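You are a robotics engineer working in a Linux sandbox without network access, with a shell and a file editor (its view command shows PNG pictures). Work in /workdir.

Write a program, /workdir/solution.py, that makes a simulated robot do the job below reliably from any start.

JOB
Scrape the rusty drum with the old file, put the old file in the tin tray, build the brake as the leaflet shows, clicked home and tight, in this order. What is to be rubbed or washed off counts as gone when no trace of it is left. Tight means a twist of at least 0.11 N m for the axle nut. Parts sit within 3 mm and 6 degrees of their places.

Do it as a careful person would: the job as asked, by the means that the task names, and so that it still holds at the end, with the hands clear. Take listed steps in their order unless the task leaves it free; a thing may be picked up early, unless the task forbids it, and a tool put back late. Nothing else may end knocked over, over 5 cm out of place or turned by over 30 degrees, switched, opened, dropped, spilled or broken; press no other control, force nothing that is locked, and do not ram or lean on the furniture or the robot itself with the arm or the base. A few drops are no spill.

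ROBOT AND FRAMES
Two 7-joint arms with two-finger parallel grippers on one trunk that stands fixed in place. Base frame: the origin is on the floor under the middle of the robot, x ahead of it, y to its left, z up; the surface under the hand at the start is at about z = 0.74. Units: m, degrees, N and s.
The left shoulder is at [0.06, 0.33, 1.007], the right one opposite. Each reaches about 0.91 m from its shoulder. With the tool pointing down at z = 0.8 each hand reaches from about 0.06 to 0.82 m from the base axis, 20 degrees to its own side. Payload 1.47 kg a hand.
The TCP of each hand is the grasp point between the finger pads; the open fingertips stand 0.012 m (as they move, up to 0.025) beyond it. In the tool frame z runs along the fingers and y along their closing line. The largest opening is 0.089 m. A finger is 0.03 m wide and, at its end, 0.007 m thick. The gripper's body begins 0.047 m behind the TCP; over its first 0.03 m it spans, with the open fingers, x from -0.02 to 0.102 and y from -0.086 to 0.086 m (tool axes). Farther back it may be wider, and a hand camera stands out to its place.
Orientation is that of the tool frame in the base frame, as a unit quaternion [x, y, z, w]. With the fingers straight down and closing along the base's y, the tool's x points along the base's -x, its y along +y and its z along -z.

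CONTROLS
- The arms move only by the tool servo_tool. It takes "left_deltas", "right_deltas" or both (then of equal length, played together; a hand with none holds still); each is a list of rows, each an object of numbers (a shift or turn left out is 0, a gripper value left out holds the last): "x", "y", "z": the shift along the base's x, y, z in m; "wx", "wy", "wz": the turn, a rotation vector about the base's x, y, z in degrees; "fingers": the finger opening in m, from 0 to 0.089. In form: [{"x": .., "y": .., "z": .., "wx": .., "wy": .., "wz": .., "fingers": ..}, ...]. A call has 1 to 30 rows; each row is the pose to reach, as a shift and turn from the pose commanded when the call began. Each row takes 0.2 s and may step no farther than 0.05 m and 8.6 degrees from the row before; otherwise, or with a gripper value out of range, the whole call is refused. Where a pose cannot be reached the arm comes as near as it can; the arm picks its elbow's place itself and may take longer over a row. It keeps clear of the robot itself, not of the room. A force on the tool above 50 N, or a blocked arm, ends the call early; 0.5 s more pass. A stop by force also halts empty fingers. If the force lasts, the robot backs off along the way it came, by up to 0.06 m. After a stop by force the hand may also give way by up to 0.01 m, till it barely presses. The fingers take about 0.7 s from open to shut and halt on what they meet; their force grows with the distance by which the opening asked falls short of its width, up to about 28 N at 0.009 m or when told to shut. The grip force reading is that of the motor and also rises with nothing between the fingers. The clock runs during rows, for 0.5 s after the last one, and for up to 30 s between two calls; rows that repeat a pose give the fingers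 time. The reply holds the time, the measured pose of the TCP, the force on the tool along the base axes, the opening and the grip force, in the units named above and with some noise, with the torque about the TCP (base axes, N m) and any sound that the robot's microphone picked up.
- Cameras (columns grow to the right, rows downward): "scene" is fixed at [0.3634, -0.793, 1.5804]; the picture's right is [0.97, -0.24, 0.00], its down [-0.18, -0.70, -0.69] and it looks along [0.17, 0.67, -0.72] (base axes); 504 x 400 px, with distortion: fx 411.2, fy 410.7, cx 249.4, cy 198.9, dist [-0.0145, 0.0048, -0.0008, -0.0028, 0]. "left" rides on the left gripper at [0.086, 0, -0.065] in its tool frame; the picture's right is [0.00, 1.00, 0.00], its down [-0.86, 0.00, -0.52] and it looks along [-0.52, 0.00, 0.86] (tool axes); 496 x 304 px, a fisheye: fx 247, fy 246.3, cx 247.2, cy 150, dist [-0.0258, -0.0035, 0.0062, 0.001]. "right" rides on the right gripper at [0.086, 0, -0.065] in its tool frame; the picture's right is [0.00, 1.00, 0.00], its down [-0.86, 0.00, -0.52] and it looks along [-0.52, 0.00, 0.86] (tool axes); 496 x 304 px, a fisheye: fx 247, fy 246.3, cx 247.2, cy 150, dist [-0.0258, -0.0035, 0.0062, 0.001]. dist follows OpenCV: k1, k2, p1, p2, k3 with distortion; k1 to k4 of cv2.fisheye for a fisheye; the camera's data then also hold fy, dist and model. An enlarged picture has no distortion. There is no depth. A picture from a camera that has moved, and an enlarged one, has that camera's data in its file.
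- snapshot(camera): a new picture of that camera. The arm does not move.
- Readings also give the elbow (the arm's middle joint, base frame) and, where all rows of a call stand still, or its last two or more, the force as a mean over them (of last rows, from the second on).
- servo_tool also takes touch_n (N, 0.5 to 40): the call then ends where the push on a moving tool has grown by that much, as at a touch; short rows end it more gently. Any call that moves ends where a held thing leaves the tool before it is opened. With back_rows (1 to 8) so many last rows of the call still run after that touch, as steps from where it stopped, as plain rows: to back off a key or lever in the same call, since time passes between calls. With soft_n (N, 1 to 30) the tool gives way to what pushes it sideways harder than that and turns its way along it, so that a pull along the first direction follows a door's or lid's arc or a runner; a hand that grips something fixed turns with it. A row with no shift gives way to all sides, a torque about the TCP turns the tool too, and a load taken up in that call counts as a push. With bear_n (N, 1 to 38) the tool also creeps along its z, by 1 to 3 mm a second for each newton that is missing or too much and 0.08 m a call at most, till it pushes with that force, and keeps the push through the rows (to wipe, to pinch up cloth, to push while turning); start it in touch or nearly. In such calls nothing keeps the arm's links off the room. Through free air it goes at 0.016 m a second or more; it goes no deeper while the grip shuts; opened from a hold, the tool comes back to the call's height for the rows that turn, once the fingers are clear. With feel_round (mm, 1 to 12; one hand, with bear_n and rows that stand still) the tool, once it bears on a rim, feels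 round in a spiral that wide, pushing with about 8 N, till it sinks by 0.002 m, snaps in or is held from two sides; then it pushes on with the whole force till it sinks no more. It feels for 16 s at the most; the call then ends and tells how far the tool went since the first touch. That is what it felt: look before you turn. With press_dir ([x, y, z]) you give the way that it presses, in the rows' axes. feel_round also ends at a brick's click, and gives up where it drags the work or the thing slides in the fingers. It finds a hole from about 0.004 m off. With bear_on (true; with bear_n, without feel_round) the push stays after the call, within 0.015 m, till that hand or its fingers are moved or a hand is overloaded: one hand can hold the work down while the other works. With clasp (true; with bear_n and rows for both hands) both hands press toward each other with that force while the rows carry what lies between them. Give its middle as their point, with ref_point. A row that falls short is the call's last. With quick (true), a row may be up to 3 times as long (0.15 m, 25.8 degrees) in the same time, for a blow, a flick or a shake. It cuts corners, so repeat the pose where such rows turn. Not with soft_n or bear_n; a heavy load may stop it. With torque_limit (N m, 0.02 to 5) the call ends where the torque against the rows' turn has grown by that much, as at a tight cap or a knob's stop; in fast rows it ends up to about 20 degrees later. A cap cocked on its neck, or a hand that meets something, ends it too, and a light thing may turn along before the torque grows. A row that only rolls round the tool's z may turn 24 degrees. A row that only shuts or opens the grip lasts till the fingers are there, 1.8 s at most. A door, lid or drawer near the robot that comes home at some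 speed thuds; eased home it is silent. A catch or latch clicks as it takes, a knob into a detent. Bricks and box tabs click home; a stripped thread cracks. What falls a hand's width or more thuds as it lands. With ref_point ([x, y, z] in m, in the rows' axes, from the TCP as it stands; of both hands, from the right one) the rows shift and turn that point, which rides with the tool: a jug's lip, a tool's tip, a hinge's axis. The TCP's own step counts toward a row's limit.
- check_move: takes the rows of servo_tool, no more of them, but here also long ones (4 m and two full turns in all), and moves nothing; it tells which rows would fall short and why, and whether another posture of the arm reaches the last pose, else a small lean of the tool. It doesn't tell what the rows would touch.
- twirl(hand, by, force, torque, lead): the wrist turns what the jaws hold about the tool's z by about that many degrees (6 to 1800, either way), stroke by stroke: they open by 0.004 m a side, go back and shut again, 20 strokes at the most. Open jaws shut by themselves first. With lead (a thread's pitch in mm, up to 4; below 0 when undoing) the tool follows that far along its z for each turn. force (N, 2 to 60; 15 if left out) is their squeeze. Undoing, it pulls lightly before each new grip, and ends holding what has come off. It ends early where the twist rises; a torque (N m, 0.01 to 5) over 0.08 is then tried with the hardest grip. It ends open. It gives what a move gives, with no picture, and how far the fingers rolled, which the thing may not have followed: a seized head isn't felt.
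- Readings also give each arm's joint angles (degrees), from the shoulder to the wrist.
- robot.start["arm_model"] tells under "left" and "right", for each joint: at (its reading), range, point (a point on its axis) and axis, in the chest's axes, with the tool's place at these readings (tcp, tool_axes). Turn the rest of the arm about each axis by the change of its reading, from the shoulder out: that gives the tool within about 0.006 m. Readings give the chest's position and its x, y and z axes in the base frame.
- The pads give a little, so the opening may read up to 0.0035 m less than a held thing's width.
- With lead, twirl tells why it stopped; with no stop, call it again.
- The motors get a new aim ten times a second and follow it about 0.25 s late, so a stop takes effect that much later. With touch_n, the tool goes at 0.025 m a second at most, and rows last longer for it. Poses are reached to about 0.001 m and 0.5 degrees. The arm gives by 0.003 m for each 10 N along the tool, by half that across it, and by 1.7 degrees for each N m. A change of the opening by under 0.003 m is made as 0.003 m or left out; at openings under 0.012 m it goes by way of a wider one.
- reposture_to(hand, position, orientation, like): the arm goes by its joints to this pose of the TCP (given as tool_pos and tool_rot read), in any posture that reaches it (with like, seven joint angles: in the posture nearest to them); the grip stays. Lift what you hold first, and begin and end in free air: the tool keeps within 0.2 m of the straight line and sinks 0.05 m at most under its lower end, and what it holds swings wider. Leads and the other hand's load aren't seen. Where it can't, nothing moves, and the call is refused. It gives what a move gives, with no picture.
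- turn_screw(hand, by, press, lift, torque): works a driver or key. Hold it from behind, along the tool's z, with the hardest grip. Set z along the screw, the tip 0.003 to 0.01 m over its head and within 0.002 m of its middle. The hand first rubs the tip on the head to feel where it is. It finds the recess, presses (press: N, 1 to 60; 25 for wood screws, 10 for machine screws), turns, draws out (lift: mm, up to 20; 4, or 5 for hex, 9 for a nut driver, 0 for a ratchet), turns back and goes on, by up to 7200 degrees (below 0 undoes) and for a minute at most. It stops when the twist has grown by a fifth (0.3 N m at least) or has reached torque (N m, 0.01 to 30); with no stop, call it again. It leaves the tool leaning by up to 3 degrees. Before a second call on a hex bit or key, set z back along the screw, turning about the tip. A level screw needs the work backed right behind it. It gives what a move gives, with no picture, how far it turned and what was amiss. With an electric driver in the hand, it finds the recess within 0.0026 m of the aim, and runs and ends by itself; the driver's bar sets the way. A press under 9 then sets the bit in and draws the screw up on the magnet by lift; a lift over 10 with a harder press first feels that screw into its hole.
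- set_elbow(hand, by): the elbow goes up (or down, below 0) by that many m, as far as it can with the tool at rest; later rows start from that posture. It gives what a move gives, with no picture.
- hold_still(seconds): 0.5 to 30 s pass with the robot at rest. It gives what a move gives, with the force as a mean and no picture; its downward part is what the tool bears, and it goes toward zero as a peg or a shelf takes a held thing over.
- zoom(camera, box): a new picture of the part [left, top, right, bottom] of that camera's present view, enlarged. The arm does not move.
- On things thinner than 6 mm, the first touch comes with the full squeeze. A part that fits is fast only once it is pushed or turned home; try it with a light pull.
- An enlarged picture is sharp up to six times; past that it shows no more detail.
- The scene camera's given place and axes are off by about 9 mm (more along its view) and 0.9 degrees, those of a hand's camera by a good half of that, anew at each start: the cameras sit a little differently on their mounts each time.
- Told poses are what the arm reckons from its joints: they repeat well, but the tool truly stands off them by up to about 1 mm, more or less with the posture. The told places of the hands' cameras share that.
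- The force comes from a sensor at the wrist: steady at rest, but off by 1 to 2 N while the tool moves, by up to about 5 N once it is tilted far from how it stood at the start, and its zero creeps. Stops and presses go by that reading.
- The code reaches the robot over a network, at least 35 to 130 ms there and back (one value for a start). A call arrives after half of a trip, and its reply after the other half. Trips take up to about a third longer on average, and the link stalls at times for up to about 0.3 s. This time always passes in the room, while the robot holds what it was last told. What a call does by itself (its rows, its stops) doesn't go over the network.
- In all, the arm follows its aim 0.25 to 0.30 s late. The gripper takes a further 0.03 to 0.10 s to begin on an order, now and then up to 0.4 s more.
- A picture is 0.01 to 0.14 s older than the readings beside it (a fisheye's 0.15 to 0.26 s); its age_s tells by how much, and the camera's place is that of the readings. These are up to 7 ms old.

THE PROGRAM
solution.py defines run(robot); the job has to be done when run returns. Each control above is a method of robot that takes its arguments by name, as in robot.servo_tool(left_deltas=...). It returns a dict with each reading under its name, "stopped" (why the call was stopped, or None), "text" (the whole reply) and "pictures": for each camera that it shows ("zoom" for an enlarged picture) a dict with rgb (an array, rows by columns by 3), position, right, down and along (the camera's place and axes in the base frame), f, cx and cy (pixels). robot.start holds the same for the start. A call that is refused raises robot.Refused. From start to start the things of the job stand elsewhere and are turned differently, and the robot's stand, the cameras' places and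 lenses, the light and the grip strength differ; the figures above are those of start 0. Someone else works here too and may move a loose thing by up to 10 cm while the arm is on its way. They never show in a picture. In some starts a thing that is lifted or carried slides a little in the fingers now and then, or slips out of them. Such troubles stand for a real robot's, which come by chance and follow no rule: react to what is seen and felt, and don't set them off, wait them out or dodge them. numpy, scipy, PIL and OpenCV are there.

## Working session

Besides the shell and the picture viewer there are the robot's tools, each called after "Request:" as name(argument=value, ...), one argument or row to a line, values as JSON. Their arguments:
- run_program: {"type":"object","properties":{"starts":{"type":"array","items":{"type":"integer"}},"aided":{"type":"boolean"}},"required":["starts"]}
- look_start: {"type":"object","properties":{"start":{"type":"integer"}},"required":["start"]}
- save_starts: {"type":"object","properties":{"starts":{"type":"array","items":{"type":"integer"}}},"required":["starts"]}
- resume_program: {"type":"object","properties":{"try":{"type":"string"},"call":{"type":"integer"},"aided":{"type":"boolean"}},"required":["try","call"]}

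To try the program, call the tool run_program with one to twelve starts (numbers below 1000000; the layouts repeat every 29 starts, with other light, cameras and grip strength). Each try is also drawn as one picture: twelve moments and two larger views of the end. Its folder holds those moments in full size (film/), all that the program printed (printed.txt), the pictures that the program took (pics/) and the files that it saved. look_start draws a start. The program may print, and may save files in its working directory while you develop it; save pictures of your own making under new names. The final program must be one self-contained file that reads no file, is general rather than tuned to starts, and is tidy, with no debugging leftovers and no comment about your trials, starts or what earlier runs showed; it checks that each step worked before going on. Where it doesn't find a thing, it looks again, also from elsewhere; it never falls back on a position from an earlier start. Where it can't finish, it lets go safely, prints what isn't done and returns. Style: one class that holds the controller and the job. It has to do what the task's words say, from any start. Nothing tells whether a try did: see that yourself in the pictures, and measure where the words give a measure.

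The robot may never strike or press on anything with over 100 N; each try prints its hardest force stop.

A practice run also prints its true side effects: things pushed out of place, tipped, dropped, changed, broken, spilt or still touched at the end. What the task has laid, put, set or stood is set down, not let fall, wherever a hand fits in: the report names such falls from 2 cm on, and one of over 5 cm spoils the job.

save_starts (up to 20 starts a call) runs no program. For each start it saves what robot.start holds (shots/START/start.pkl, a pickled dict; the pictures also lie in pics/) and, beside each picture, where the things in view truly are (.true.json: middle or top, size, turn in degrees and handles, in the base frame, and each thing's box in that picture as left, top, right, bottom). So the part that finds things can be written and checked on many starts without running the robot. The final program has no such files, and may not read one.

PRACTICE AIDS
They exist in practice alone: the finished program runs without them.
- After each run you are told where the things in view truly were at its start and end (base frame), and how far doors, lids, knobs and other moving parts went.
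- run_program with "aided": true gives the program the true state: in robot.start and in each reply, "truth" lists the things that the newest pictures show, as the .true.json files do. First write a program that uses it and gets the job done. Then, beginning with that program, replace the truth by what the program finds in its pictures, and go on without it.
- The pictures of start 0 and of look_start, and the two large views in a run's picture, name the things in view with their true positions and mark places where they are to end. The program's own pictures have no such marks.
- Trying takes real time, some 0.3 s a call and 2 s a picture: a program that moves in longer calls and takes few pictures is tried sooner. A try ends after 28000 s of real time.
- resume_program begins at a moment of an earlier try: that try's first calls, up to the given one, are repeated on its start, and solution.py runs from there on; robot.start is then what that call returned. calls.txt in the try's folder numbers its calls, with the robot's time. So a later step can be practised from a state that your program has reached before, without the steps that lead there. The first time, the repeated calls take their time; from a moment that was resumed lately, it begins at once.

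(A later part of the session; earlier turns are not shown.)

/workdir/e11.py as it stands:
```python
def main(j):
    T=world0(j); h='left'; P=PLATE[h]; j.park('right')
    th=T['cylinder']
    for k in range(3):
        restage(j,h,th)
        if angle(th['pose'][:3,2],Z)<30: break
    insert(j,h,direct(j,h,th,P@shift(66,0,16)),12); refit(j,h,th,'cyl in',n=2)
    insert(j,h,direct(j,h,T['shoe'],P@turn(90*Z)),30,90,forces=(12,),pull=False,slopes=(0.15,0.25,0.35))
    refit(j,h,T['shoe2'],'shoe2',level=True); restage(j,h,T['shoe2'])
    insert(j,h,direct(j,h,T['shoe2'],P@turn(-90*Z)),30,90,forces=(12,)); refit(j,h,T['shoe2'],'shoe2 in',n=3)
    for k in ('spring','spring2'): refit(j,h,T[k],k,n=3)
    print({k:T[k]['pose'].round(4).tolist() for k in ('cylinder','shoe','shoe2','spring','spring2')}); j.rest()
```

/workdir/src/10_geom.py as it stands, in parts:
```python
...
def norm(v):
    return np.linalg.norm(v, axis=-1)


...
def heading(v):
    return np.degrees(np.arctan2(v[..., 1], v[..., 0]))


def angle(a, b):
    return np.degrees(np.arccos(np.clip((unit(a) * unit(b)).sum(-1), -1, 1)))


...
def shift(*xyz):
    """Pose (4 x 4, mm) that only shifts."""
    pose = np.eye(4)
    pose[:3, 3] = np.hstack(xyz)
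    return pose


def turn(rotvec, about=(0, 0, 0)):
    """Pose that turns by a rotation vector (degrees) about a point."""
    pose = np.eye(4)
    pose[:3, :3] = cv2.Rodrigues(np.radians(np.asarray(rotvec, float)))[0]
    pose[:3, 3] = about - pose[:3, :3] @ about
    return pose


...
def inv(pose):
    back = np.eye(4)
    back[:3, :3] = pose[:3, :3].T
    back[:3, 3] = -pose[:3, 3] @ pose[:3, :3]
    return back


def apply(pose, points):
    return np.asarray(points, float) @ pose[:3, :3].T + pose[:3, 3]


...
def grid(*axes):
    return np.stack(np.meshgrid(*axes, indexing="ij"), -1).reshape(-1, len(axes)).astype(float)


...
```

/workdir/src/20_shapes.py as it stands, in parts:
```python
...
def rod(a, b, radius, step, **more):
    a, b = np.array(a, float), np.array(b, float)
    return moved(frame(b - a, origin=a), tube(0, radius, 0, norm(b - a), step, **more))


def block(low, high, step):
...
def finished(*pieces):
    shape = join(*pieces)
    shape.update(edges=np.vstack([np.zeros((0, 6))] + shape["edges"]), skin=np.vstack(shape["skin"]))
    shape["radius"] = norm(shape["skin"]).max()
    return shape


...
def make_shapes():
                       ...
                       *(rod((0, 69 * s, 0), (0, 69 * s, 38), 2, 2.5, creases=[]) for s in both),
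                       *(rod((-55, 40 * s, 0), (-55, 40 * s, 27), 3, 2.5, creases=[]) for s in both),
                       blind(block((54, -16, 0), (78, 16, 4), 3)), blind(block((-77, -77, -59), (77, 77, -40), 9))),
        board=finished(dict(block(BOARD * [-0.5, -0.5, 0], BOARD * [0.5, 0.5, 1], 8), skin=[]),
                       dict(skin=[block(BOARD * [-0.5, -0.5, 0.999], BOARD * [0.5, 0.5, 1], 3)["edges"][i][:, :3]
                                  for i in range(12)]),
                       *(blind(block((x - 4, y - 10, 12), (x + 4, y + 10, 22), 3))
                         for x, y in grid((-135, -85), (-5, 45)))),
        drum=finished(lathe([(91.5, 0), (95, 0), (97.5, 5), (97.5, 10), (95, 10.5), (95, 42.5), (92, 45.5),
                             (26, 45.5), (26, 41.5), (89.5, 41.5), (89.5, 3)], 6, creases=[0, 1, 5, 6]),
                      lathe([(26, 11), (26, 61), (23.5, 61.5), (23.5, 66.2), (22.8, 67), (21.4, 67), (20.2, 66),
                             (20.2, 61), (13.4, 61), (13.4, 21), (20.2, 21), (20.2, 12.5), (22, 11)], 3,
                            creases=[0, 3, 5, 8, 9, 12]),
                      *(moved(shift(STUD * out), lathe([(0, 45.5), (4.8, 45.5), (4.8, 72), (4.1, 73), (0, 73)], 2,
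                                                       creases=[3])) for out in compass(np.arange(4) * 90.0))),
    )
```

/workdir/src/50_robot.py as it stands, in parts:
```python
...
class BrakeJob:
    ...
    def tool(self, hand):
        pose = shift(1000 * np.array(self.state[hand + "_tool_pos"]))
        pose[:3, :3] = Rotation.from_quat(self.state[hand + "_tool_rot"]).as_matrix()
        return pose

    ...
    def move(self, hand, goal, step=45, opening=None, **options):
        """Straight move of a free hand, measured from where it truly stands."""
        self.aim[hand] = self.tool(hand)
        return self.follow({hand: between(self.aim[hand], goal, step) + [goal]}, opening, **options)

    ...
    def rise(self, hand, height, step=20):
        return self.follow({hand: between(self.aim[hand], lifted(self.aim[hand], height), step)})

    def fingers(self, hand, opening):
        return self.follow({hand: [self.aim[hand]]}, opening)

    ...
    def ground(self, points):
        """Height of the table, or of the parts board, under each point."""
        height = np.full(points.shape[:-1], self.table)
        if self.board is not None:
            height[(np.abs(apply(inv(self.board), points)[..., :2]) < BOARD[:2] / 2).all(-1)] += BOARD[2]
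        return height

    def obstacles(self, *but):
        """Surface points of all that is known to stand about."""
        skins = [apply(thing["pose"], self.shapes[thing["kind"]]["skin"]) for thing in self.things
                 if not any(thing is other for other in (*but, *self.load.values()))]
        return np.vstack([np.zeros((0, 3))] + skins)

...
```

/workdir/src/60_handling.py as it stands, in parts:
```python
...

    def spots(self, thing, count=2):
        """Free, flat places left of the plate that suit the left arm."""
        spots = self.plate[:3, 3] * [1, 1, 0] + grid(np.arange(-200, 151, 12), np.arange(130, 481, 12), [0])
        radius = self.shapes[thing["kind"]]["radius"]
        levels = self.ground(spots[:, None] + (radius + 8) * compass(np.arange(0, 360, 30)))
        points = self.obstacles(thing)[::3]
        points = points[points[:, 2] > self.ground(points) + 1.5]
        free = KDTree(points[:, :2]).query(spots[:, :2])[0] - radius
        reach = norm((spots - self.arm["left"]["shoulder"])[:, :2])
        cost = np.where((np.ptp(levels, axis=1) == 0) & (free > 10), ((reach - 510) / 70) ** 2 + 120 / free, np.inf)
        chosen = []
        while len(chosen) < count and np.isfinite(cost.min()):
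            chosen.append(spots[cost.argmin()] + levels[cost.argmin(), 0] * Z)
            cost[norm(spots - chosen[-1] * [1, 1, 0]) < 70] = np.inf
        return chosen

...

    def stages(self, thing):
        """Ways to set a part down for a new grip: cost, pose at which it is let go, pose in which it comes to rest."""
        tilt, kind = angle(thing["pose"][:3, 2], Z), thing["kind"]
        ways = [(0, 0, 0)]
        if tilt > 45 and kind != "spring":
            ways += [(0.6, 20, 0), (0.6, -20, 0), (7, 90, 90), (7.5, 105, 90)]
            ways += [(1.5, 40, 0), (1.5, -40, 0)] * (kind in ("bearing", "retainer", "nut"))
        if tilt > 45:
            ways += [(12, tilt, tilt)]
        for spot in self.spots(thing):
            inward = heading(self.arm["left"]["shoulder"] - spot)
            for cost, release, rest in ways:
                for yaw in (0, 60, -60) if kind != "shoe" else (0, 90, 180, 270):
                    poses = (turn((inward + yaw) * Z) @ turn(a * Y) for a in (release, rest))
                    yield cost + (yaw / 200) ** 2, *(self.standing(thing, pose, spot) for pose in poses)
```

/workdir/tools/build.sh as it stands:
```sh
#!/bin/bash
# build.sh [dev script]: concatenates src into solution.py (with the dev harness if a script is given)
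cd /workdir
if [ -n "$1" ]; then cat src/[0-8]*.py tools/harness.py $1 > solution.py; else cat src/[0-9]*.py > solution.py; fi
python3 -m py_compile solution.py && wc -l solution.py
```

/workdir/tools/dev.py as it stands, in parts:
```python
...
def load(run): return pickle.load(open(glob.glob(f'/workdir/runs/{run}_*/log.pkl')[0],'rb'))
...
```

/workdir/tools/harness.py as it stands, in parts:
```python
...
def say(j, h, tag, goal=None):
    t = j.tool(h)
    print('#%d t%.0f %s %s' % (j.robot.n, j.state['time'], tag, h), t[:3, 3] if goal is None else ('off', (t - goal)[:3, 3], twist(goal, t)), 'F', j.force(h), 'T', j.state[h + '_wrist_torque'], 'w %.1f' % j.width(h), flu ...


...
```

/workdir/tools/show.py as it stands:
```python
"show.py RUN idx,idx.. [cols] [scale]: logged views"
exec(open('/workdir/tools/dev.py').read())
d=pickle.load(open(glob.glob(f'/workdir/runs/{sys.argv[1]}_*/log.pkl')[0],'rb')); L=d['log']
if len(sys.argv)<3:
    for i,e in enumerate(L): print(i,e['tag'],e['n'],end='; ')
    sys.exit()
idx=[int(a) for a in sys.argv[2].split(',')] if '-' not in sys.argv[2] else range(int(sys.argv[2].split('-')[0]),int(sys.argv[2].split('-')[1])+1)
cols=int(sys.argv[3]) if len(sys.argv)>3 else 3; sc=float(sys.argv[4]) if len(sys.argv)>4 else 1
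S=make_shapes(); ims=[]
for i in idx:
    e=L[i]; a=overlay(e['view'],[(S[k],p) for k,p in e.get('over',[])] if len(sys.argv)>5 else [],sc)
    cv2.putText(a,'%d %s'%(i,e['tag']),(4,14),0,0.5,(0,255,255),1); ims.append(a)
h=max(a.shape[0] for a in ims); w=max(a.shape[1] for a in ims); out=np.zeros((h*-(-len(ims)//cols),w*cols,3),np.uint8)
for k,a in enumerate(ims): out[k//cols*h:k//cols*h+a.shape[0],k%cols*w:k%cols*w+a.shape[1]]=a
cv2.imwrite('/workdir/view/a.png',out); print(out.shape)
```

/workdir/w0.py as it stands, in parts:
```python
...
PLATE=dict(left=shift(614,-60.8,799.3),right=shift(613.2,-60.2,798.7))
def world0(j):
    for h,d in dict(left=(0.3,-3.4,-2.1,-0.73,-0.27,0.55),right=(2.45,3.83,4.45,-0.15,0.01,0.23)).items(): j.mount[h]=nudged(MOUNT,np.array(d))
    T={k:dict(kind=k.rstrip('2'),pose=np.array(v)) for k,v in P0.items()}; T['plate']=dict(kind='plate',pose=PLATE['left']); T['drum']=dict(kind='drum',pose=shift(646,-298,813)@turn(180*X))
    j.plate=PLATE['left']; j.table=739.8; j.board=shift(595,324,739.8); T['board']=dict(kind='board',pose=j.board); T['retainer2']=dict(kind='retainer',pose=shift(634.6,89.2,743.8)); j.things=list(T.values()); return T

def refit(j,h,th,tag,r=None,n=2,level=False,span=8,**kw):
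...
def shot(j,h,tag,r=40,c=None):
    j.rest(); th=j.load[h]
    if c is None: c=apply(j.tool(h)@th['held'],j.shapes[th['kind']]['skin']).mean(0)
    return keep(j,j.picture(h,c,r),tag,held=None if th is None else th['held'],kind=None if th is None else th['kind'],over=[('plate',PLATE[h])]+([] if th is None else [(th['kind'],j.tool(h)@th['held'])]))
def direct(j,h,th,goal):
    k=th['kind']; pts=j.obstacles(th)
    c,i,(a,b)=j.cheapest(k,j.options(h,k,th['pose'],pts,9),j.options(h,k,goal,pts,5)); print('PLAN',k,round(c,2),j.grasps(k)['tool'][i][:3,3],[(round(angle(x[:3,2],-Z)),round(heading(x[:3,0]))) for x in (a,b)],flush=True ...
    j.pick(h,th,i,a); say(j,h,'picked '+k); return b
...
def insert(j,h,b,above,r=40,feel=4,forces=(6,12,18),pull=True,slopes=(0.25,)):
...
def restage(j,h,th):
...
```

```bash
cd /workdir && python3 - <<'EOF'
s=open('src/20_shapes.py').read()
s=s.replace('''        drum=finished(''','''        file=finished(rod(-125 * X, -25 * X, 12, 5), block((-25, -10, -2), (125, 10, 2), 5)),
        tray=finished(block((-150, -45, 0), (150, 45, 20), 8)),
        drum=finished(''')
open('src/20_shapes.py','w').write(s)
s=open('w0.py').read()
s=s.replace("j.things=list(T.values())","T['file']=dict(kind='file',pose=shift(381.9,27.6,751.8)@turn(93*Z)); T['tray']=dict(kind='tray',pose=shift(452,-317,740)@turn(-91*Z)); j.things=list(T.values())")
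open('w0.py','w').write(s)
EOF
cat w0.py e11.py > /tmp/s.py && tools/build.sh /tmp/s.py && time python3 tools/sim.py | grep -E "STAGE|PLAN|rror|Trouble"| cut -c1-200
```

```text
1116 solution.py
STAGE cylinder 7.11 tilt 90.0 [639.6 297.3 762.8] [12.  0.  0.] [(2, -15), (0, -3)] cpu 0.2
STAGE cylinder 2.55 tilt 19.999999999999993 [641.5 296.5 770.3] [16.8  0.   7.6] [(40, -15), (30, 57)] cpu 0.9
PLAN cylinder 0.61 [-2.8  0.  16.1] [(10, 57), (10, 0)]
PLAN shoe 1.03 [ 74.  -42.7  41.1] [(0, -29), (0, -30)]Traceback (most recent call last):
  File "/workdir/solution.py", line 1043, in run
    try: main(j)
         ~~~~^^^
  File "/workdir/solution.py", line 1113, in main
    refit(j,h,T['shoe2'],'shoe2',level=True); restage(j,h,T['shoe2'])
                                              ~~~~~~~^^^^^^^^^^^^^^^^
  File "/workdir/solution.py", line 1101, in restage
    c,i,(a,b),rel,rest=best
    ^^^^^^^^^^^^^^^^^^
ValueError: not enough values to unpack (expected 5, got 1)

real	0m8.249s
user	0m8.327s
sys	0m0.091s
```

```bash
cd /workdir && python3 - <<'EOF'
s=open('src/60_handling.py').read()
a=s.index('    def spots(')
s=s[:a]+'''    def stages(self, thing):
        """Ways to set a part down for a new grip: cost, pose at which it is let go, pose in which it comes to rest."""
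        tilt, kind = angle(thing["pose"][:3, 2], Z), thing["kind"]
        ways = [(0, 0, 0)]
        if tilt > 45:
            ways = [(12, tilt, tilt)] if kind == "spring" else \\
                [(0, 0, 0), (0.6, 20, 0), (0.6, -20, 0), (7, 90, 90), (7.5, 105, 90), (12, tilt, tilt)]
            ways += [(1.5, 40, 0), (1.5, -40, 0)] * (kind in ("bearing", "retainer", "nut"))
        spots = self.plate[:3, 3] + grid(np.arange(-200, 151, 10), np.arange(125, 481, 10), [0])
        spots[:, 2] = self.ground(spots)
        shoulder, others = self.arm["left"]["shoulder"], KDTree(self.obstacles(thing)[::2, :2])
        awkward = ((norm((spots - shoulder)[:, :2]) - 510) / 90) ** 2
        inward = heading(shoulder - spots[awkward.argmin()] * [1, 0, 0] - spots.mean(0) * [0, 1, 0])
        for cost, release, rest in ways:
            for yaw in (0, 60, -60) if kind != "shoe" else range(0, 360, 45):
                poses = [turn((inward + yaw) * Z) @ turn(a * Y) for a in (release, rest)]
                skins = [apply(pose, self.shapes[kind]["skin"]) for pose in poses]
                bases = [np.r_[skin[:, :2].mean(0), skin[:, 2].min()] for skin in skins]
                print_ = np.unique(np.round((skins[1] - bases[1])[:, :2] / 8), axis=0) * 8
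                free = others.query(spots[:, None, :2] + print_, distance_upper_bound=60)[0].min(1).clip(1, 60)
                rating = np.where(free > 11, awkward + 40 / free, np.inf)
                if np.isfinite(rating.min()):
                    yield (cost + 0.3 * rating.min(),
                           *(shift(spots[rating.argmin()] - base) @ pose for base, pose in zip(bases, poses)))
'''
s=s.replace("print_","footprint").replace('''        inward = heading(shoulder - spots[awkward.argmin()] * [1, 0, 0] - spots.mean(0) * [0, 1, 0])
''','''        inward = heading(shoulder - spots.mean(0))
''')
open('src/60_handling.py','w').write(s)
EOF
cat w0.py e11.py > /tmp/s.py && tools/build.sh /tmp/s.py && time python3 tools/sim.py | grep -E "STAGE|PLAN|rror|Trouble"| cut -c1-200
```

```text
1104 solution.py
STAGE cylinder 7.5 tilt 90.0 [631.6 294.6 762.8] [12.  0.  0.] [(2, -15), (0, -10)] cpu 0.8
STAGE cylinder 2.86 tilt 19.999999999999993 [623.7 275.  770.3] [16.6  0.   3.8] [(30, -16), (40, -70)] cpu 0.9
PLAN cylinder 0.61 [-2.8  0.  16.1] [(10, -64), (10, 0)]
PLAN shoe 1.03 [ 74.  -42.7  41.1] [(0, -29), (0, -30)]
STAGE shoe 6.17 tilt 0.0 [464.5 120.  739.8] [ 51.1 -69.7  46.3] [(30, 42), (30, -10)] cpu 0.8
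PLAN shoe 1.26 [ 81.5 -25.8  45.1] [(10, 14), (10, -15)]
real	0m12.514s
user	0m12.516s
sys	0m0.150s
```

Request:
run_program(
  starts=[0],
  aided=true,
)

```text
start 0: the program ran to its end; ended at 48 s after 33 calls; force stops 0; side effects: none; picture: runs/022_start0/film.png
truly, at the start (base frame, m): old file middle [0.381, 0.027, 0.752], turned 93.0 degrees; rusty drum middle [0.646, -0.298, 0.776], turned -160.0 degrees; tray top [0.452, -0.317, 0.744], turned -91.0 degrees; new brake shoe middle [0.519, 0.121, 0.755], turned 91.0 degrees; hold-down spring middle [0.382, 0.384, 0.747], turned 152.0 degrees; wheel bearing middle [0.719, 0.141, 0.746], turned -75.0 degrees; new brake shoe middle [0.864, 0.411, 0.755], turned -9.0 degrees; wheel bearing middle [0.748, 0.273, 0.758], turned 2.0 degrees; bearing spacer middle [0.554, 0.305, 0.772], turned 59.0 degrees; wheel cylinder middle [0.383, 0.226, 0.751], turned -105.0 degrees; return spring middle [0.625, 0.371, 0.757], turned 177.0 degrees; spring retainer middle [0.818, 0.184, 0.744], turned 71.0 degrees; return spring middle [0.607, 0.473, 0.751], turned 124.0 degrees; axle nut middle [0.701, 0.071, 0.746], turned 26.0 degrees; grease cap middle [0.541, 0.197, 0.764], turned 92.0 degrees; tin tray middle [0.452, -0.317, 0.75], turned -91.0 degrees
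truly, at the end (base frame, m): old file middle [0.381, 0.027, 0.752], turned 93.0 degrees; rusty drum middle [0.646, -0.298, 0.776], turned -160.0 degrees; tray top [0.452, -0.317, 0.744], turned -91.0 degrees; new brake shoe middle [0.519, 0.121, 0.755], turned 91.0 degrees; hold-down spring middle [0.382, 0.384, 0.747], turned 152.0 degrees; wheel bearing middle [0.719, 0.141, 0.746], turned -75.0 degrees; new brake shoe middle [0.864, 0.411, 0.755], turned -9.0 degrees; wheel bearing middle [0.748, 0.273, 0.758], turned 2.0 degrees; bearing spacer middle [0.524, 0.309, 0.772], turned 67.0 degrees; wheel cylinder middle [0.558, 0.308, 0.763], turned -96.0 degrees; return spring middle [0.625, 0.371, 0.757], turned 177.0 degrees; spring retainer middle [0.818, 0.184, 0.744], turned 71.0 degrees; return spring middle [0.607, 0.473, 0.751], turned 124.0 degrees; axle nut middle [0.701, 0.071, 0.746], turned 26.0 degrees; grease cap middle [0.541, 0.197, 0.764], turned 92.0 degrees; tin tray middle [0.452, -0.317, 0.75], turned -91.0 degrees
STAGE cylinder 7.5 tilt 90.0 [631.6 294.6 762.8] [12.  0.  0.] [(2, -15), (0, -10)] cpu 0.7
#9 t18 picked left [381.7 226.3 792.2] F [-0.2  0.  -1.2] T [-0.01, -0.02, 0.01] w 53.7
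#15 t25 down left ('off', array([ 0.7, -0.2, -0.5]), array([-0.1,  0.4,  0.1])) F [0.1 0.3 0.3] T [-0.06, 0.04, 0.01] w 53.7
   refit cylinder staged [632.2 294.3 763.4] [ 0.6 -0.3  0.6] [0.1 0.7 0.3] support 0.73
STAGE cylinder 2.73 tilt 19.999999999999993 [623.7 275.  770.3] [15.4  0.   8.9] [(29, -9), (40, -70)] cpu 1.2
#32 t46 picked left [623.1 296.1 808.4] F [ 0.6 -0.1 -1.3] T [0.0, 0.06, -0.03] w 54.0
   #33 t48 servo_tool: heard: thud | stopped in row 3 (left hand): the held thing left the tool; the commanded pose is now the measured one
Traceback (most recent call last):
  File "solution.py", line 1031, in run
    try: main(j)
         ~~~~^^^
  File "solution.py", line 1097, in main
    restage(j,h,th)
    ~~~~~~~^^^^^^^^
  File "solution.py", line 1091, in restage
    j.pick(h,th,i,a); say(j,h,'picked'); b=b@inv(j.grasps(k)['tool'][i])@inv(th['held']); j.travel(h,lifted(b,25)); shot(j,h,k+' held'); j.move(h,lifted(b,-3),touch_n=2); say(j,h,'down',b); j.let_go(h,9); j.rise(h,40)
                                                                                          ~~~~~~~~^^^^^^^^^^^^^^^^
  File "solution.py", line 759, in travel
    raise Trouble("the hand was stopped as it rose")
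<run_path>.Trouble: the hand was stopped as it rose
```

```bash
cd /workdir && tail -5 runs/022_start0/calls.txt | cut -c1-900; ls runs/022_start0/film
```

```text
29 41.3 s servo_tool
30 43.4 s servo_tool
31 45.1 s servo_tool
32 46.1 s servo_tool
33 47.5 s servo_tool
00_0s.png
01_7s.png
02_13s.png
03_13s.png
04_18s.png
05_23s.png
06_29s.png
07_35s.png
08_40s.png
09_40s.png
10_46s.png
11_48s.png
```

View /workdir/runs/022_start0/film.png

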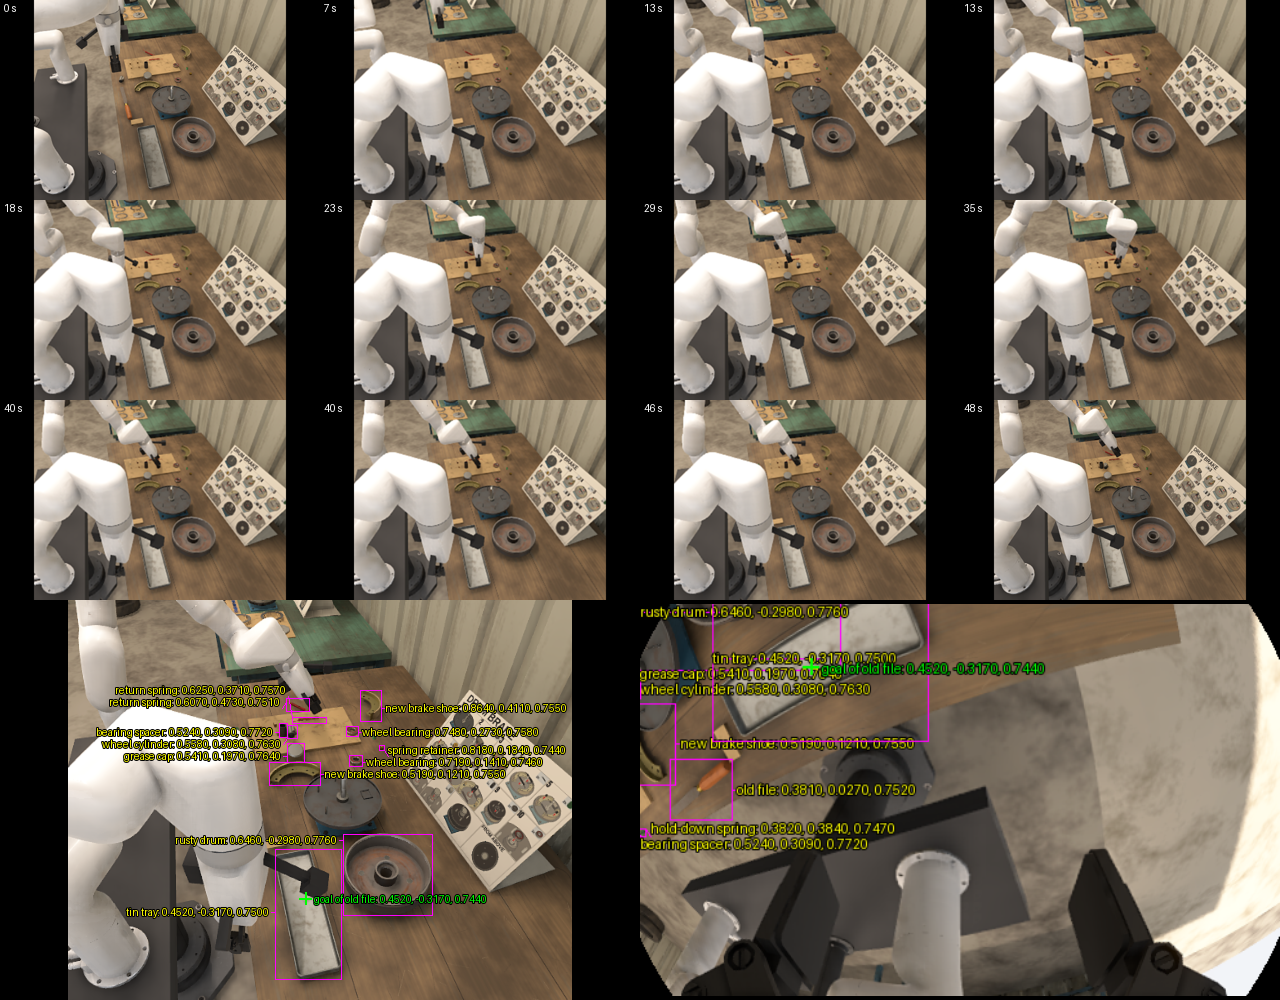

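```bash
cd /workdir && cat > e12.py <<'EOF'
def main(j):
    T=world0(j); h='left'; th=T['cylinder']; t=j.tool(h); th['held']=inv(t)@shift(632.2,294.3,763.4+30)@turn(170*Z)@turn(90*Y); j.load[h]=th; print(th['held'])
    shot(j,h,'held',45); say(j,h,'a')
    for k in range(3): j.rest(1); say(j,h,'wait')
    shot(j,h,'held',45)
    for k in range(6):
        s=j.rise(h,15); say(j,h,'rise')
        if s: break
        if k in (1,5): shot(j,h,'held',45)
EOF
cat w0.py e12.py > /tmp/s.py && tools/build.sh /tmp/s.py
```

```text
1101 solution.py
```

Request:
resume_program(
  try="022_start0",
  call=32,
)

```text
start 0: the program ran to its end; ended at 58 s after 14 calls; force stops 0; side effects: none; picture: runs/023_start0/film.png
truly, at the start (base frame, m): old file middle [0.381, 0.027, 0.752], turned 93.0 degrees; rusty drum middle [0.646, -0.298, 0.776], turned -160.0 degrees; tray top [0.452, -0.317, 0.744], turned -91.0 degrees; new brake shoe middle [0.519, 0.121, 0.755], turned 91.0 degrees; hold-down spring middle [0.382, 0.384, 0.747], turned 152.0 degrees; wheel bearing middle [0.719, 0.141, 0.746], turned -75.0 degrees; new brake shoe middle [0.864, 0.411, 0.755], turned -9.0 degrees; wheel bearing middle [0.748, 0.273, 0.758], turned 2.0 degrees; bearing spacer middle [0.554, 0.305, 0.772], turned 59.0 degrees; wheel cylinder middle [0.383, 0.226, 0.751], turned -105.0 degrees; return spring middle [0.625, 0.371, 0.757], turned 177.0 degrees; spring retainer middle [0.818, 0.184, 0.744], turned 71.0 degrees; return spring middle [0.607, 0.473, 0.751], turned 124.0 degrees; axle nut middle [0.701, 0.071, 0.746], turned 26.0 degrees; grease cap middle [0.541, 0.197, 0.764], turned 92.0 degrees; tin tray middle [0.452, -0.317, 0.75], turned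 -91.0 degrees
truly, at the end (base frame, m): old file middle [0.381, 0.027, 0.752], turned 93.0 degrees; rusty drum middle [0.646, -0.298, 0.776], turned -160.0 degrees; tray top [0.452, -0.317, 0.744], turned -91.0 degrees; new brake shoe middle [0.519, 0.121, 0.755], turned 91.0 degrees; hold-down spring middle [0.382, 0.384, 0.747], turned 152.0 degrees; wheel bearing middle [0.719, 0.141, 0.746], turned -75.0 degrees; new brake shoe middle [0.864, 0.411, 0.755], turned -9.0 degrees; wheel bearing middle [0.748, 0.273, 0.758], turned 2.0 degrees; bearing spacer middle [0.554, 0.305, 0.772], turned 59.0 degrees; wheel cylinder middle [0.574, 0.34, 0.763], turned -117.0 degrees; return spring middle [0.625, 0.371, 0.757], turned 177.0 degrees; spring retainer middle [0.818, 0.184, 0.744], turned 71.0 degrees; return spring middle [0.607, 0.473, 0.751], turned 124.0 degrees; axle nut middle [0.701, 0.071, 0.746], turned 26.0 degrees; grease cap middle [0.541, 0.197, 0.764], turned 92.0 degrees; tin tray middle [0.452, -0.317, 0.75], turned -91.0 degrees
[[-0.5 -0.  -0.9  0.9]
 [-0.   1.  -0.   0.2]
 [ 0.9 -0.  -0.5 17.3]
 [ 0.   0.   0.   1. ]]
#2 t47 a left [623.4 295.8 808.1] F [ 0.4 -0.1 -1.4] T [-0.01, 0.05, -0.03] w 54.0
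#3 t49 wait left [623.4 295.8 808.2] F [ 0.4  0.  -1.3] T [0.0, 0.05, -0.03] w 54.0
#4 t50 wait left [623.4 295.8 808.2] F [ 0.4 -0.1 -1.4] T [0.01, 0.05, -0.02] w 54.0
#5 t52 wait left [623.4 295.9 808.2] F [ 0.4 -0.1 -1.4] T [0.0, 0.05, -0.02] w 54.0
#8 t54 rise left [623.  296.2 824.2] F [ 0.3 -0.1 -1.1] T [0.0, 0.04, -0.03] w 54.0
#9 t55 rise left [623.1 296.  838.7] F [ 0.3  0.3 -1. ] T [-0.04, 0.05, -0.04] w 54.0
#12 t56 rise left [623.2 295.7 853.4] F [ 0.3  0.2 -1.5] T [-0.04, 0.02, -0.03] w 54.0
#13 t57 rise left [623.4 296.1 869.1] F [ 0.1  0.1 -0.4] T [-0.04, -0.01, -0.03] w 53.7
   #14 t58 servo_tool: stopped in row 1 (left hand): the held thing left the tool; the commanded pose is now the measured one
#14 t58 rise left [623.4 296.1 872.6] F [ 0.1  0.  -0.3] T [-0.02, 0.0, -0.02] w 0.0
```

```bash
cd /workdir && python3 tools/show.py 023 0-2 3 1
```

```text
(496, 1488, 3)
```

View /workdir/view/a.png

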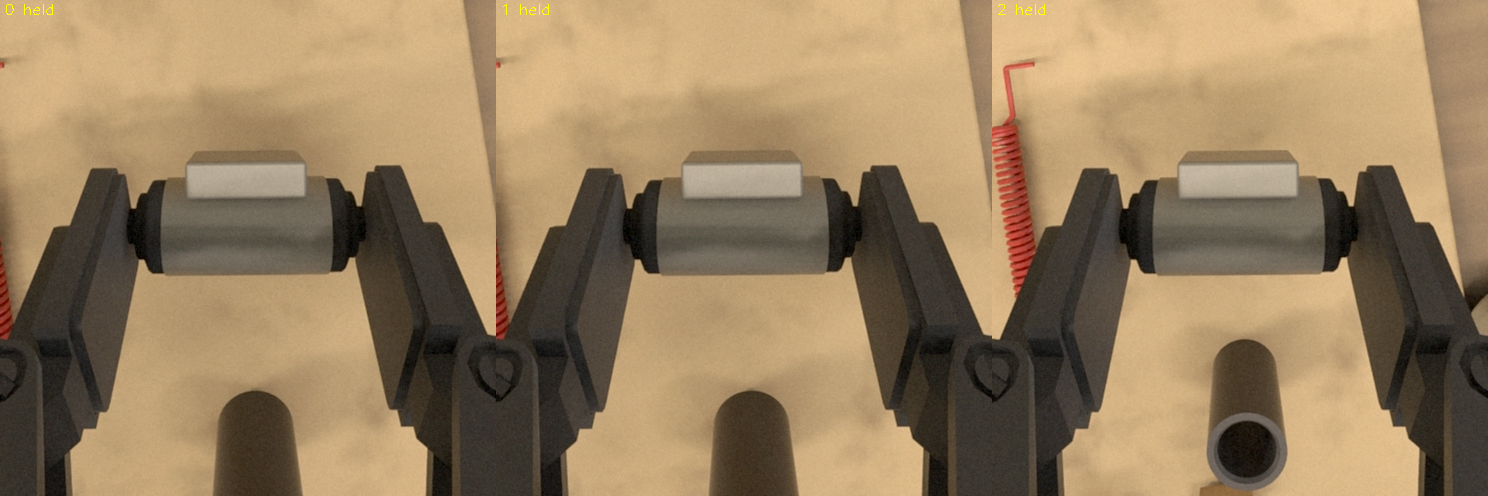

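```bash
cd /workdir && cat > e12.py <<'EOF'
def main(j):
    T=world0(j); h='left'; th=T['cylinder']; j.move(h,j.tool(h)@shift(7,0,4.2),touch_n=4); j.fingers(h,0); t=j.tool(h); th['held']=inv(t)@shift(632.2,294.3,763.4)@turn(170*Z)@turn(90*Y); j.load[h]=th; print(th['held'])
    shot(j,h,'held',45); say(j,h,'a')
    for k in range(9):
        s=j.rise(h,15); say(j,h,'rise')
        if s: break
        if k in (4,8): shot(j,h,'held',45)
EOF
cat w0.py e12.py > /tmp/s.py && tools/build.sh /tmp/s.py
```

```text
1099 solution.py
```

Request:
resume_program(
  try="022_start0",
  call=30,
)

```text
start 0: the program ran to its end; ended at 54 s after 13 calls; force stops 0; side effects: none; picture: runs/024_start0/film.png
truly, at the start (base frame, m): old file middle [0.381, 0.027, 0.752], turned 93.0 degrees; rusty drum middle [0.646, -0.298, 0.776], turned -160.0 degrees; tray top [0.452, -0.317, 0.744], turned -91.0 degrees; new brake shoe middle [0.519, 0.121, 0.755], turned 91.0 degrees; hold-down spring middle [0.382, 0.384, 0.747], turned 152.0 degrees; wheel bearing middle [0.719, 0.141, 0.746], turned -75.0 degrees; new brake shoe middle [0.864, 0.411, 0.755], turned -9.0 degrees; wheel bearing middle [0.748, 0.273, 0.758], turned 2.0 degrees; bearing spacer middle [0.554, 0.305, 0.772], turned 59.0 degrees; wheel cylinder middle [0.383, 0.226, 0.751], turned -105.0 degrees; return spring middle [0.625, 0.371, 0.757], turned 177.0 degrees; spring retainer middle [0.818, 0.184, 0.744], turned 71.0 degrees; return spring middle [0.607, 0.473, 0.751], turned 124.0 degrees; axle nut middle [0.701, 0.071, 0.746], turned 26.0 degrees; grease cap middle [0.541, 0.197, 0.764], turned 92.0 degrees; tin tray middle [0.452, -0.317, 0.75], turned -91.0 degrees
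truly, at the end (base frame, m): old file middle [0.381, 0.027, 0.752], turned 93.0 degrees; rusty drum middle [0.646, -0.298, 0.776], turned -160.0 degrees; tray top [0.452, -0.317, 0.744], turned -91.0 degrees; new brake shoe middle [0.519, 0.121, 0.755], turned 91.0 degrees; hold-down spring middle [0.382, 0.384, 0.747], turned 152.0 degrees; wheel bearing middle [0.719, 0.141, 0.746], turned -75.0 degrees; new brake shoe middle [0.864, 0.411, 0.755], turned -9.0 degrees; wheel bearing middle [0.748, 0.273, 0.758], turned 2.0 degrees; bearing spacer middle [0.55, 0.306, 0.772], turned 61.0 degrees; wheel cylinder middle [0.579, 0.311, 0.763], turned -102.0 degrees; return spring middle [0.625, 0.371, 0.757], turned 177.0 degrees; spring retainer middle [0.818, 0.184, 0.744], turned 71.0 degrees; return spring middle [0.607, 0.473, 0.751], turned 124.0 degrees; axle nut middle [0.701, 0.071, 0.746], turned 26.0 degrees; grease cap middle [0.541, 0.197, 0.764], turned 92.0 degrees; tin tray middle [0.452, -0.317, 0.75], turned -91.0 degrees
[[-0.5 -0.  -0.9 -7.5]
 [-0.   1.  -0.   0.2]
 [ 0.9 -0.  -0.5 14.6]
 [ 0.   0.   0.   1. ]]
#4 t47 a left [631.7 294.5 779.8] F [0.5 1.6 2.5] T [-0.03, 0.01, -0.03] w 54.0
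#5 t48 rise left [631.1 294.6 793.5] F [ 0.3 -0.1 -1.4] T [0.01, 0.01, -0.02] w 54.0
#6 t49 rise left [631.6 294.4 808.7] F [ 0.3 -0.1 -1.3] T [0.01, 0.02, -0.01] w 54.0
#7 t50 rise left [631.7 294.5 823.2] F [ 0.2  0.3 -1.2] T [-0.04, 0.02, -0.04] w 54.0
#8 t51 rise left [631.3 294.5 838.1] F [ 0.3  0.  -1.4] T [-0.01, 0.03, -0.03] w 54.0
#9 t51 rise left [631.  294.7 853.2] F [ 0.  -0.1 -1.4] T [0.01, 0.0, -0.01] w 54.0
#12 t53 rise left [631.8 294.1 869.1] F [ 0.2 -0.2 -0.1] T [0.01, 0.01, -0.01] w 54.0
   #13 t54 servo_tool: heard: thud | stopped in row 1 (left hand): the held thing left the tool; the commanded pose is now the measured one
#13 t54 rise left [631.5 294.5 873.7] F [ 0.5 -0.1  0.4] T [0.0, 0.07, -0.02] w 8.9
```

```bash
cd /workdir
cat > e11.py <<'EOF'
def main(j):
    T=world0(j); h='left'; P=PLATE[h]
    th=T['cylinder']; th['pose']=shift(645.58,300.85,767.9)@turn(56*Z)
    insert(j,h,direct(j,h,th,P@shift(66,0,16)),12); refit(j,h,th,'cyl in',n=2)
    insert(j,h,direct(j,h,T['shoe'],P@turn(90*Z)),30,90,forces=(12,),pull=False,slopes=(0.15,0.25,0.35))
    refit(j,h,T['shoe2'],'shoe2',level=True); restage(j,h,T['shoe2'])
    insert(j,h,direct(j,h,T['shoe2'],P@turn(-90*Z)),30,90,forces=(12,)); refit(j,h,T['shoe2'],'shoe2 in',n=3)
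    for k in ('spring','spring2'): refit(j,h,T[k],k,n=3)
    print({k:T[k]['pose'].round(4).tolist() for k in ('cylinder','shoe','shoe2','spring','spring2')}); j.rest()
EOF
cat w0.py e11.py > /tmp/s.py && tools/build.sh /tmp/s.py && python3 tools/sim.py | grep -E "STAGE|PLAN|rror|Trouble"| cut -c1-200; sed -n 44,52p runs/021_start0/calls.txt
```

```text
1101 solution.py
PLAN cylinder 0.61 [-2.8  0.  16.1] [(10, 56), (10, 0)]
PLAN shoe 1.03 [ 74.  -42.7  41.1] [(0, -29), (0, -30)]
STAGE shoe 6.17 tilt 0.0 [464.5 120.  739.8] [ 51.1 -69.7  46.3] [(30, 42), (30, -10)] cpu 0.8
PLAN shoe 1.26 [ 81.5 -25.8  45.1] [(10, 14), (10, -15)]
44 62.0 s servo_tool
45 63.0 s hold_still
46 63.0 s zoom
47 64.8 s reposture_to
48 65.9 s hold_still
49 65.9 s zoom
50 66.9 s servo_tool
51 68.4 s reposture_to
52 69.4 s servo_tool
```

Request:
resume_program(
  try="021_start0",
  call=48,
)

```text
start 0: the program ran to its end; ended at 290 s after 174 calls; force stops 0; side effects: none; picture: runs/025_start0/film.png
truly, at the start (base frame, m): old file middle [0.381, 0.027, 0.752], turned 93.0 degrees; rusty drum middle [0.646, -0.298, 0.776], turned -160.0 degrees; tray top [0.452, -0.317, 0.744], turned -91.0 degrees; new brake shoe middle [0.519, 0.121, 0.755], turned 91.0 degrees; hold-down spring middle [0.382, 0.384, 0.747], turned 152.0 degrees; wheel bearing middle [0.719, 0.141, 0.746], turned -75.0 degrees; new brake shoe middle [0.864, 0.411, 0.755], turned -9.0 degrees; wheel bearing middle [0.748, 0.273, 0.758], turned 2.0 degrees; bearing spacer middle [0.554, 0.305, 0.772], turned 59.0 degrees; wheel cylinder middle [0.383, 0.226, 0.751], turned -105.0 degrees; return spring middle [0.625, 0.371, 0.757], turned 177.0 degrees; spring retainer middle [0.818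, 0.184, 0.744], turned 71.0 degrees; return spring middle [0.607, 0.473, 0.751], turned 124.0 degrees; axle nut middle [0.701, 0.071, 0.746], turned 26.0 degrees; grease cap middle [0.541, 0.197, 0.764], turned 92.0 degrees; tin tray middle [0.452, -0.317, 0.75], turned -91.0 degrees
truly, at the end (base frame, m): old file middle [0.381, 0.027, 0.752], turned 93.0 degrees; rusty drum middle [0.646, -0.298, 0.776], turned -160.0 degrees; tray top [0.452, -0.317, 0.744], turned -91.0 degrees; new brake shoe middle [0.612, -0.002, 0.815], turned 90.0 degrees; hold-down spring middle [0.382, 0.384, 0.747], turned 152.0 degrees; wheel bearing middle [0.719, 0.141, 0.746], turned -75.0 degrees; new brake shoe middle [0.493, 0.081, 0.755], turned -53.0 degrees; wheel bearing middle [0.748, 0.273, 0.758], turned 2.0 degrees; bearing spacer middle [0.554, 0.305, 0.772], turned 59.0 degrees; wheel cylinder middle [0.679, -0.06, 0.815], turned -90.0 degrees; return spring middle [0.625, 0.371, 0.757], turned 177.0 degrees; spring retainer middle [0.818, 0.184, 0.744], turned 71.0 degrees; return spring middle [0.607, 0.473, 0.751], turned 124.0 degrees; axle nut middle [0.701, 0.071, 0.746], turned 26.0 degrees; grease cap middle [0.541, 0.197, 0.764], turned 92.0 degrees; tin tray middle [0.452, -0.317, 0.75], turned -91.0 degrees
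t176 unloaded left ('off', array([-1.4,  0.9,  0.6]), array([-0.3, -0.2,  0.2])) F [ 2.5 -0.7  2.2] T [-0.05, -0.06, 0.11] w 7.3
   refit shoe2 [808.2 420.1 740.4] [ 0.5 -0.4  0.6] [ 0.  -0.   0.1] support 0.70
STAGE shoe 4.87 tilt 0.0 [464.5 120.  739.8] [ 51.1 -69.7  46.3] [(30, 36), (30, -10)] cpu 0.8
#95 t197 picked left [848.4 342.6 817. ] F [ 0.4  0.2 -1.5] T [-0.15, 0.09, -0.01] w 6.5
#99 t203 down left ('off', array([0.8, 0. , 0.1]), array([ 0.1, -0. ,  0.2])) F [0.3 0.  0. ] T [-0.1, 0.07, -0.03] w 6.5
   refit shoe staged [457.6 121.6 740.2] [-6.9  1.6  0.4] [0.  0.  5.4] support 0.76
PLAN shoe 1.27 [ 81.5 -25.8  45.1] [(10, 26), (10, -15)]
   #115 t222 servo_tool: stopped in row 2 (left hand): the held thing left the tool; the commanded pose is now the measured one
#115 t222 picked shoe left [491.3  42.6 815.1] F [ 0.3  0.2 -0.1] T [-0.03, 0.04, 0.0] w 0.0
zero [0.1 0.1 0. ]
#124 t233 touch left ('off', array([-0. , -0.5, -2.5]), array([-0.1, -0.3, -0. ])) F [-0.1 -0.1  0.3] T [0.01, -0.02, 0.0] w 0.0
#125 t236 press 12 slope 0.25 left ('off', array([ -2.9,   2.8, -17. ]), array([-0.5, -0.5,  0.1])) F [-1.9  2.3 12.4] T [0.05, 0.2, -0.01] w 0.0
#130 t241 unloaded left ('off', array([ -3.7,   3.7, -17.1]), array([-0.4, -0.5, -0. ])) F [ 1.3 -1.   2.7] T [-0.02, 0.01, 0.0] w 0.0
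#131 t243 pull left ('off', array([ -4.2,   4.1, -15.2]), array([ 0. , -0.2,  0. ])) F [0.2 0.  0.2] T [0.01, 0.02, 0.0] w 0.0
#133 t246 back left ('off', array([ -3.2,   2.9, -17. ]), array([-0.4, -0.4, -0. ])) F [-1.5  2.  12.7] T [0.06, 0.19, -0.02] w 0.0
   refit shoe2 in [614.2 -68.7 796.9] [ 0.2 -7.9 -2.4] [-0.6 -0.1 -2.4] support 0.29
   refit spring [626.1 375.6 757.3] [ 0.5 -0.2 -0.1] [-1.8  0.4 -0.2] support 0.81
   refit spring2 [608.1 473.5 747.2] [ 0.5 -0.9  2.2] [ 0.4 -1.1 -0. ] support 0.82
{'cylinder': [[0.9997, 0.0059, -0.0247, 679.2638], [-0.0056, 0.9999, 0.0094, -60.3835], [0.0247, -0.0093, 0.9997, 818.0334], [0.0, 0.0, 0.0, 1.0]], 'shoe': [[0.0, -1.0, 0.0, 614.0], [1.0, 0.0, 0.0, -60.8], [0.0, 0.0, 1.0, 799.3], [0.0, 0.0, 0.0, 1.0]], 'shoe2': [[-0.0422, 0.9991, -0.0014, 614.1928], [-0.9991, -0.0422, 0.0097, -68.731], [0.0097, 0.0018, 1.0, 796.9336], [0.0, 0.0, 0.0, 1.0]], 'spring': [[-0.0029, 0.999, 0.0455, 626.1066], [-0.0374, -0.0456, 0.9983, 375.6078], [0.9993, 0.0012, 0.0375, 757.2661], [0.0, 0.0, 0.0, 1.0]], 'spring2': [[0.8325, 0.5526, 0.0392, 608.1495], [0.5538, -0.832, -0.034, 473.4647], [0.0138, 0.05, -0.9987, 747.2342], [0.0, 0.0, 0.0, 1.0]]}
```

```bash
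cd /workdir && head -40 runs/025_start0/printed.txt | cut -c1-220; python3 tools/show.py 025
```

```text
PLAN cylinder 0.61 [-2.8  0.  16.1] [(10, 56), (10, 0)]
#9 t79 picked cylinder left [644.2 298.5 813.6] F [ 0.   0.1 -1.2] T [-0.01, 0.01, 0.0] w 54.0
zero [ 0.2  0.1 -0.9]
#16 t88 touch left ('off', array([-0.4,  0.2,  2.2]), array([0.2, 0.1, 0. ])) F [-0.3  0.1  0. ] T [0.02, 0.02, 0.01] w 54.0
#17 t90 press 5 left ('off', array([-0.6,  0.1,  2.1]), array([ 0.1, -0.1,  0. ])) F [-0.3  0.5  4.2] T [0.07, 0.06, 0.01] w 54.0
   #18 t95 servo_tool: the left tool went since the first touch: [-0.0014, 0.0008, 0.0005] | stopped in row 2 (left hand): it sank and bears again, or is held from two sides; the commanded pose is now the measured one
#18 t95 felt left ('off', array([-1.8,  1. ,  2.6]), array([-0.7, -1.3, -0.3])) F [ 1.  -0.8  0.7] T [-0.01, 0.0, -0.01] w 54.0
#19 t97 press 6 slope 0.25 left ('off', array([-1.9,  0.9,  2.3]), array([-0.7, -1.4, -0.3])) F [ 1.5 -0.5  4.6] T [0.04, 0.01, -0.01] w 54.0
#20 t99 press 12 slope 0.25 left ('off', array([-1.9,  0.9,  1.7]), array([-0.9, -2.1, -0.3])) F [ 1.3 -0.5 11. ] T [0.09, -0.03, 0.0] w 54.0
#21 t102 press 18 slope 0.25 left ('off', array([-2. ,  0.9,  1.1]), array([-1.2, -2.5, -0.2])) F [ 1.7 -0.9 16.3] T [0.01, -0.07, 0.0] w 54.0
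#26 t107 unloaded left ('off', array([-1.8,  0.9,  1.4]), array([-1. , -1.9, -0.2])) F [ 5.1 -3.   4. ] T [-0.03, -0.16, 0.02] w 54.0
#27 t109 pull left ('off', array([-2.2,  1.1,  1.5]), array([-1. , -1.9, -0.1])) F [ 4.4 -2.5 -0.4] T [-0.07, -0.02, 0.01] w 54.0
#29 t112 back left ('off', array([-1.3,  0.9,  0.8]), array([-0.3, -0.6, -0.3])) F [ 1.1 -0.6 16.5] T [-0.04, -0.05, 0.0] w 54.0
   refit cyl in [679.3 -60.4 818. ] [-0.7  0.4  2.7] [-0.5 -1.4 -0.3] support 0.78
PLAN shoe 1.03 [ 74.  -42.7  41.1] [(0, -29), (0, -30)]
#53 t143 picked shoe left [561.9 138.2 810.7] F [ 0.  -0.2 -2.2] T [0.04, -0.06, 0.01] w 7.3
zero [ 0.2  0.  -1.5]
#61 t152 touch left ('off', array([ 0.3, -0.5,  0.5]), array([-0.2,  0.2, -0. ])) F [ 0.   0.3 -1.4] T [-0.04, -0.07, 0.02] w 7.3
#62 t155 press 12 slope 0.15 left ('off', array([ 0.4, -0.7,  0.5]), array([-0.1, -0.1, -0.1])) F [-1.1  1.3 10.1] T [0.17, 0.21, -0.04] w 7.3
#67 t160 unloaded left ('off', array([-0.4, -0.1,  0.8]), array([-0.3, -0.1, -0. ])) F [1.  0.  2.3] T [-0.02, -0.13, 0.02] w 7.3
#68 t162 press 12 slope 0.25 left ('off', array([-0.6,  0.1,  0.8]), array([-0.3, -0.1, -0. ])) F [ 0.2 -0.1 10.7] T [0.1, 0.15, 0.02] w 7.3
#73 t168 unloaded left ('off', array([-1.3,  0.7,  0.5]), array([-0.3, -0.1,  0.1])) F [ 3.  -1.1  0.4] T [-0.05, -0.13, 0.06] w 7.3
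#74 t170 press 12 slope 0.35 left ('off', array([-1.3,  0.8,  0.5]), array([-0.3, -0.2,  0.1])) F [ 2.5 -1.2 10.5] T [0.06, 0.14, 0.07] w 7.3
#79 t176 unloaded left ('off', array([-1.4,  0.9,  0.6]), array([-0.3, -0.2,  0.2])) F [ 2.5 -0.7  2.2] T [-0.05, -0.06, 0.11] w 7.3
   refit shoe2 [808.2 420.1 740.4] [ 0.5 -0.4  0.6] [ 0.  -0.   0.1] support 0.70
STAGE shoe 4.87 tilt 0.0 [464.5 120.  739.8] [ 51.1 -69.7  46.3] [(30, 36), (30, -10)] cpu 0.8
#95 t197 picked left [848.4 342.6 817. ] F [ 0.4  0.2 -1.5] T [-0.15, 0.09, -0.01] w 6.5
#99 t203 down left ('off', array([0.8, 0. , 0.1]), array([ 0.1, -0. ,  0.2])) F [0.3 0.  0. ] T [-0.1, 0.07, -0.03] w 6.5
   refit shoe staged [457.6 121.6 740.2] [-6.9  1.6  0.4] [0.  0.  5.4] support 0.76
PLAN shoe 1.27 [ 81.5 -25.8  45.1] [(10, 26), (10, -15)]
   #115 t222 servo_tool: stopped in row 2 (left hand): the held thing left the tool; the commanded pose is now the measured one
#115 t222 picked shoe left [491.3  42.6 815.1] F [ 0.3  0.2 -0.1] T [-0.03, 0.04, 0.0] w 0.0
zero [0.1 0.1 0. ]
#124 t233 touch left ('off', array([-0. , -0.5, -2.5]), array([-0.1, -0.3, -0. ])) F [-0.1 -0.1  0.3] T [0.01, -0.02, 0.0] w 0.0
#125 t236 press 12 slope 0.25 left ('off', array([ -2.9,   2.8, -17. ]), array([-0.5, -0.5,  0.1])) F [-1.9  2.3 12.4] T [0.05, 0.2, -0.01] w 0.0
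#130 t241 unloaded left ('off', array([ -3.7,   3.7, -17.1]), array([-0.4, -0.5, -0. ])) F [ 1.3 -1.   2.7] T [-0.02, 0.01, 0.0] w 0.0
#131 t243 pull left ('off', array([ -4.2,   4.1, -15.2]), array([ 0. , -0.2,  0. ])) F [0.2 0.  0.2] T [0.01, 0.02, 0.0] w 0.0
#133 t246 back left ('off', array([ -3.2,   2.9, -17. ]), array([-0.4, -0.4, -0. ])) F [-1.5  2.  12.7] T [0.06, 0.19, -0.02] w 0.0
   refit shoe2 in [614.2 -68.7 796.9] [ 0.2 -7.9 -2.4] [-0.6 -0.1 -2.4] support 0.29
   refit spring [626.1 375.6 757.3] [ 0.5 -0.2 -0.1] [-1.8  0.4 -0.2] support 0.81
0 cylinder hover 15; 1 cyl in 44; 2 cyl in 44; 3 shoe hover 60; 4 shoe2 87; 5 shoe2 87; 6 shoe held 98; 7 shoe staged 107; 8 shoe staged 107; 9 shoe hover 123; 10 shoe2 in 153; 11 shoe2 in 153; 12 shoe2 in 153; 13 spring 164; 14 spring 164; 15 spring 164; 16 spring2 173; 17 spring2 173; 18 spring2 173; 
```

```bash
cd /workdir && python3 tools/show.py 025 0,1,2,6,7,8,13,14,17 3 1.1 o
```

```text
(1638, 1638, 3)
```

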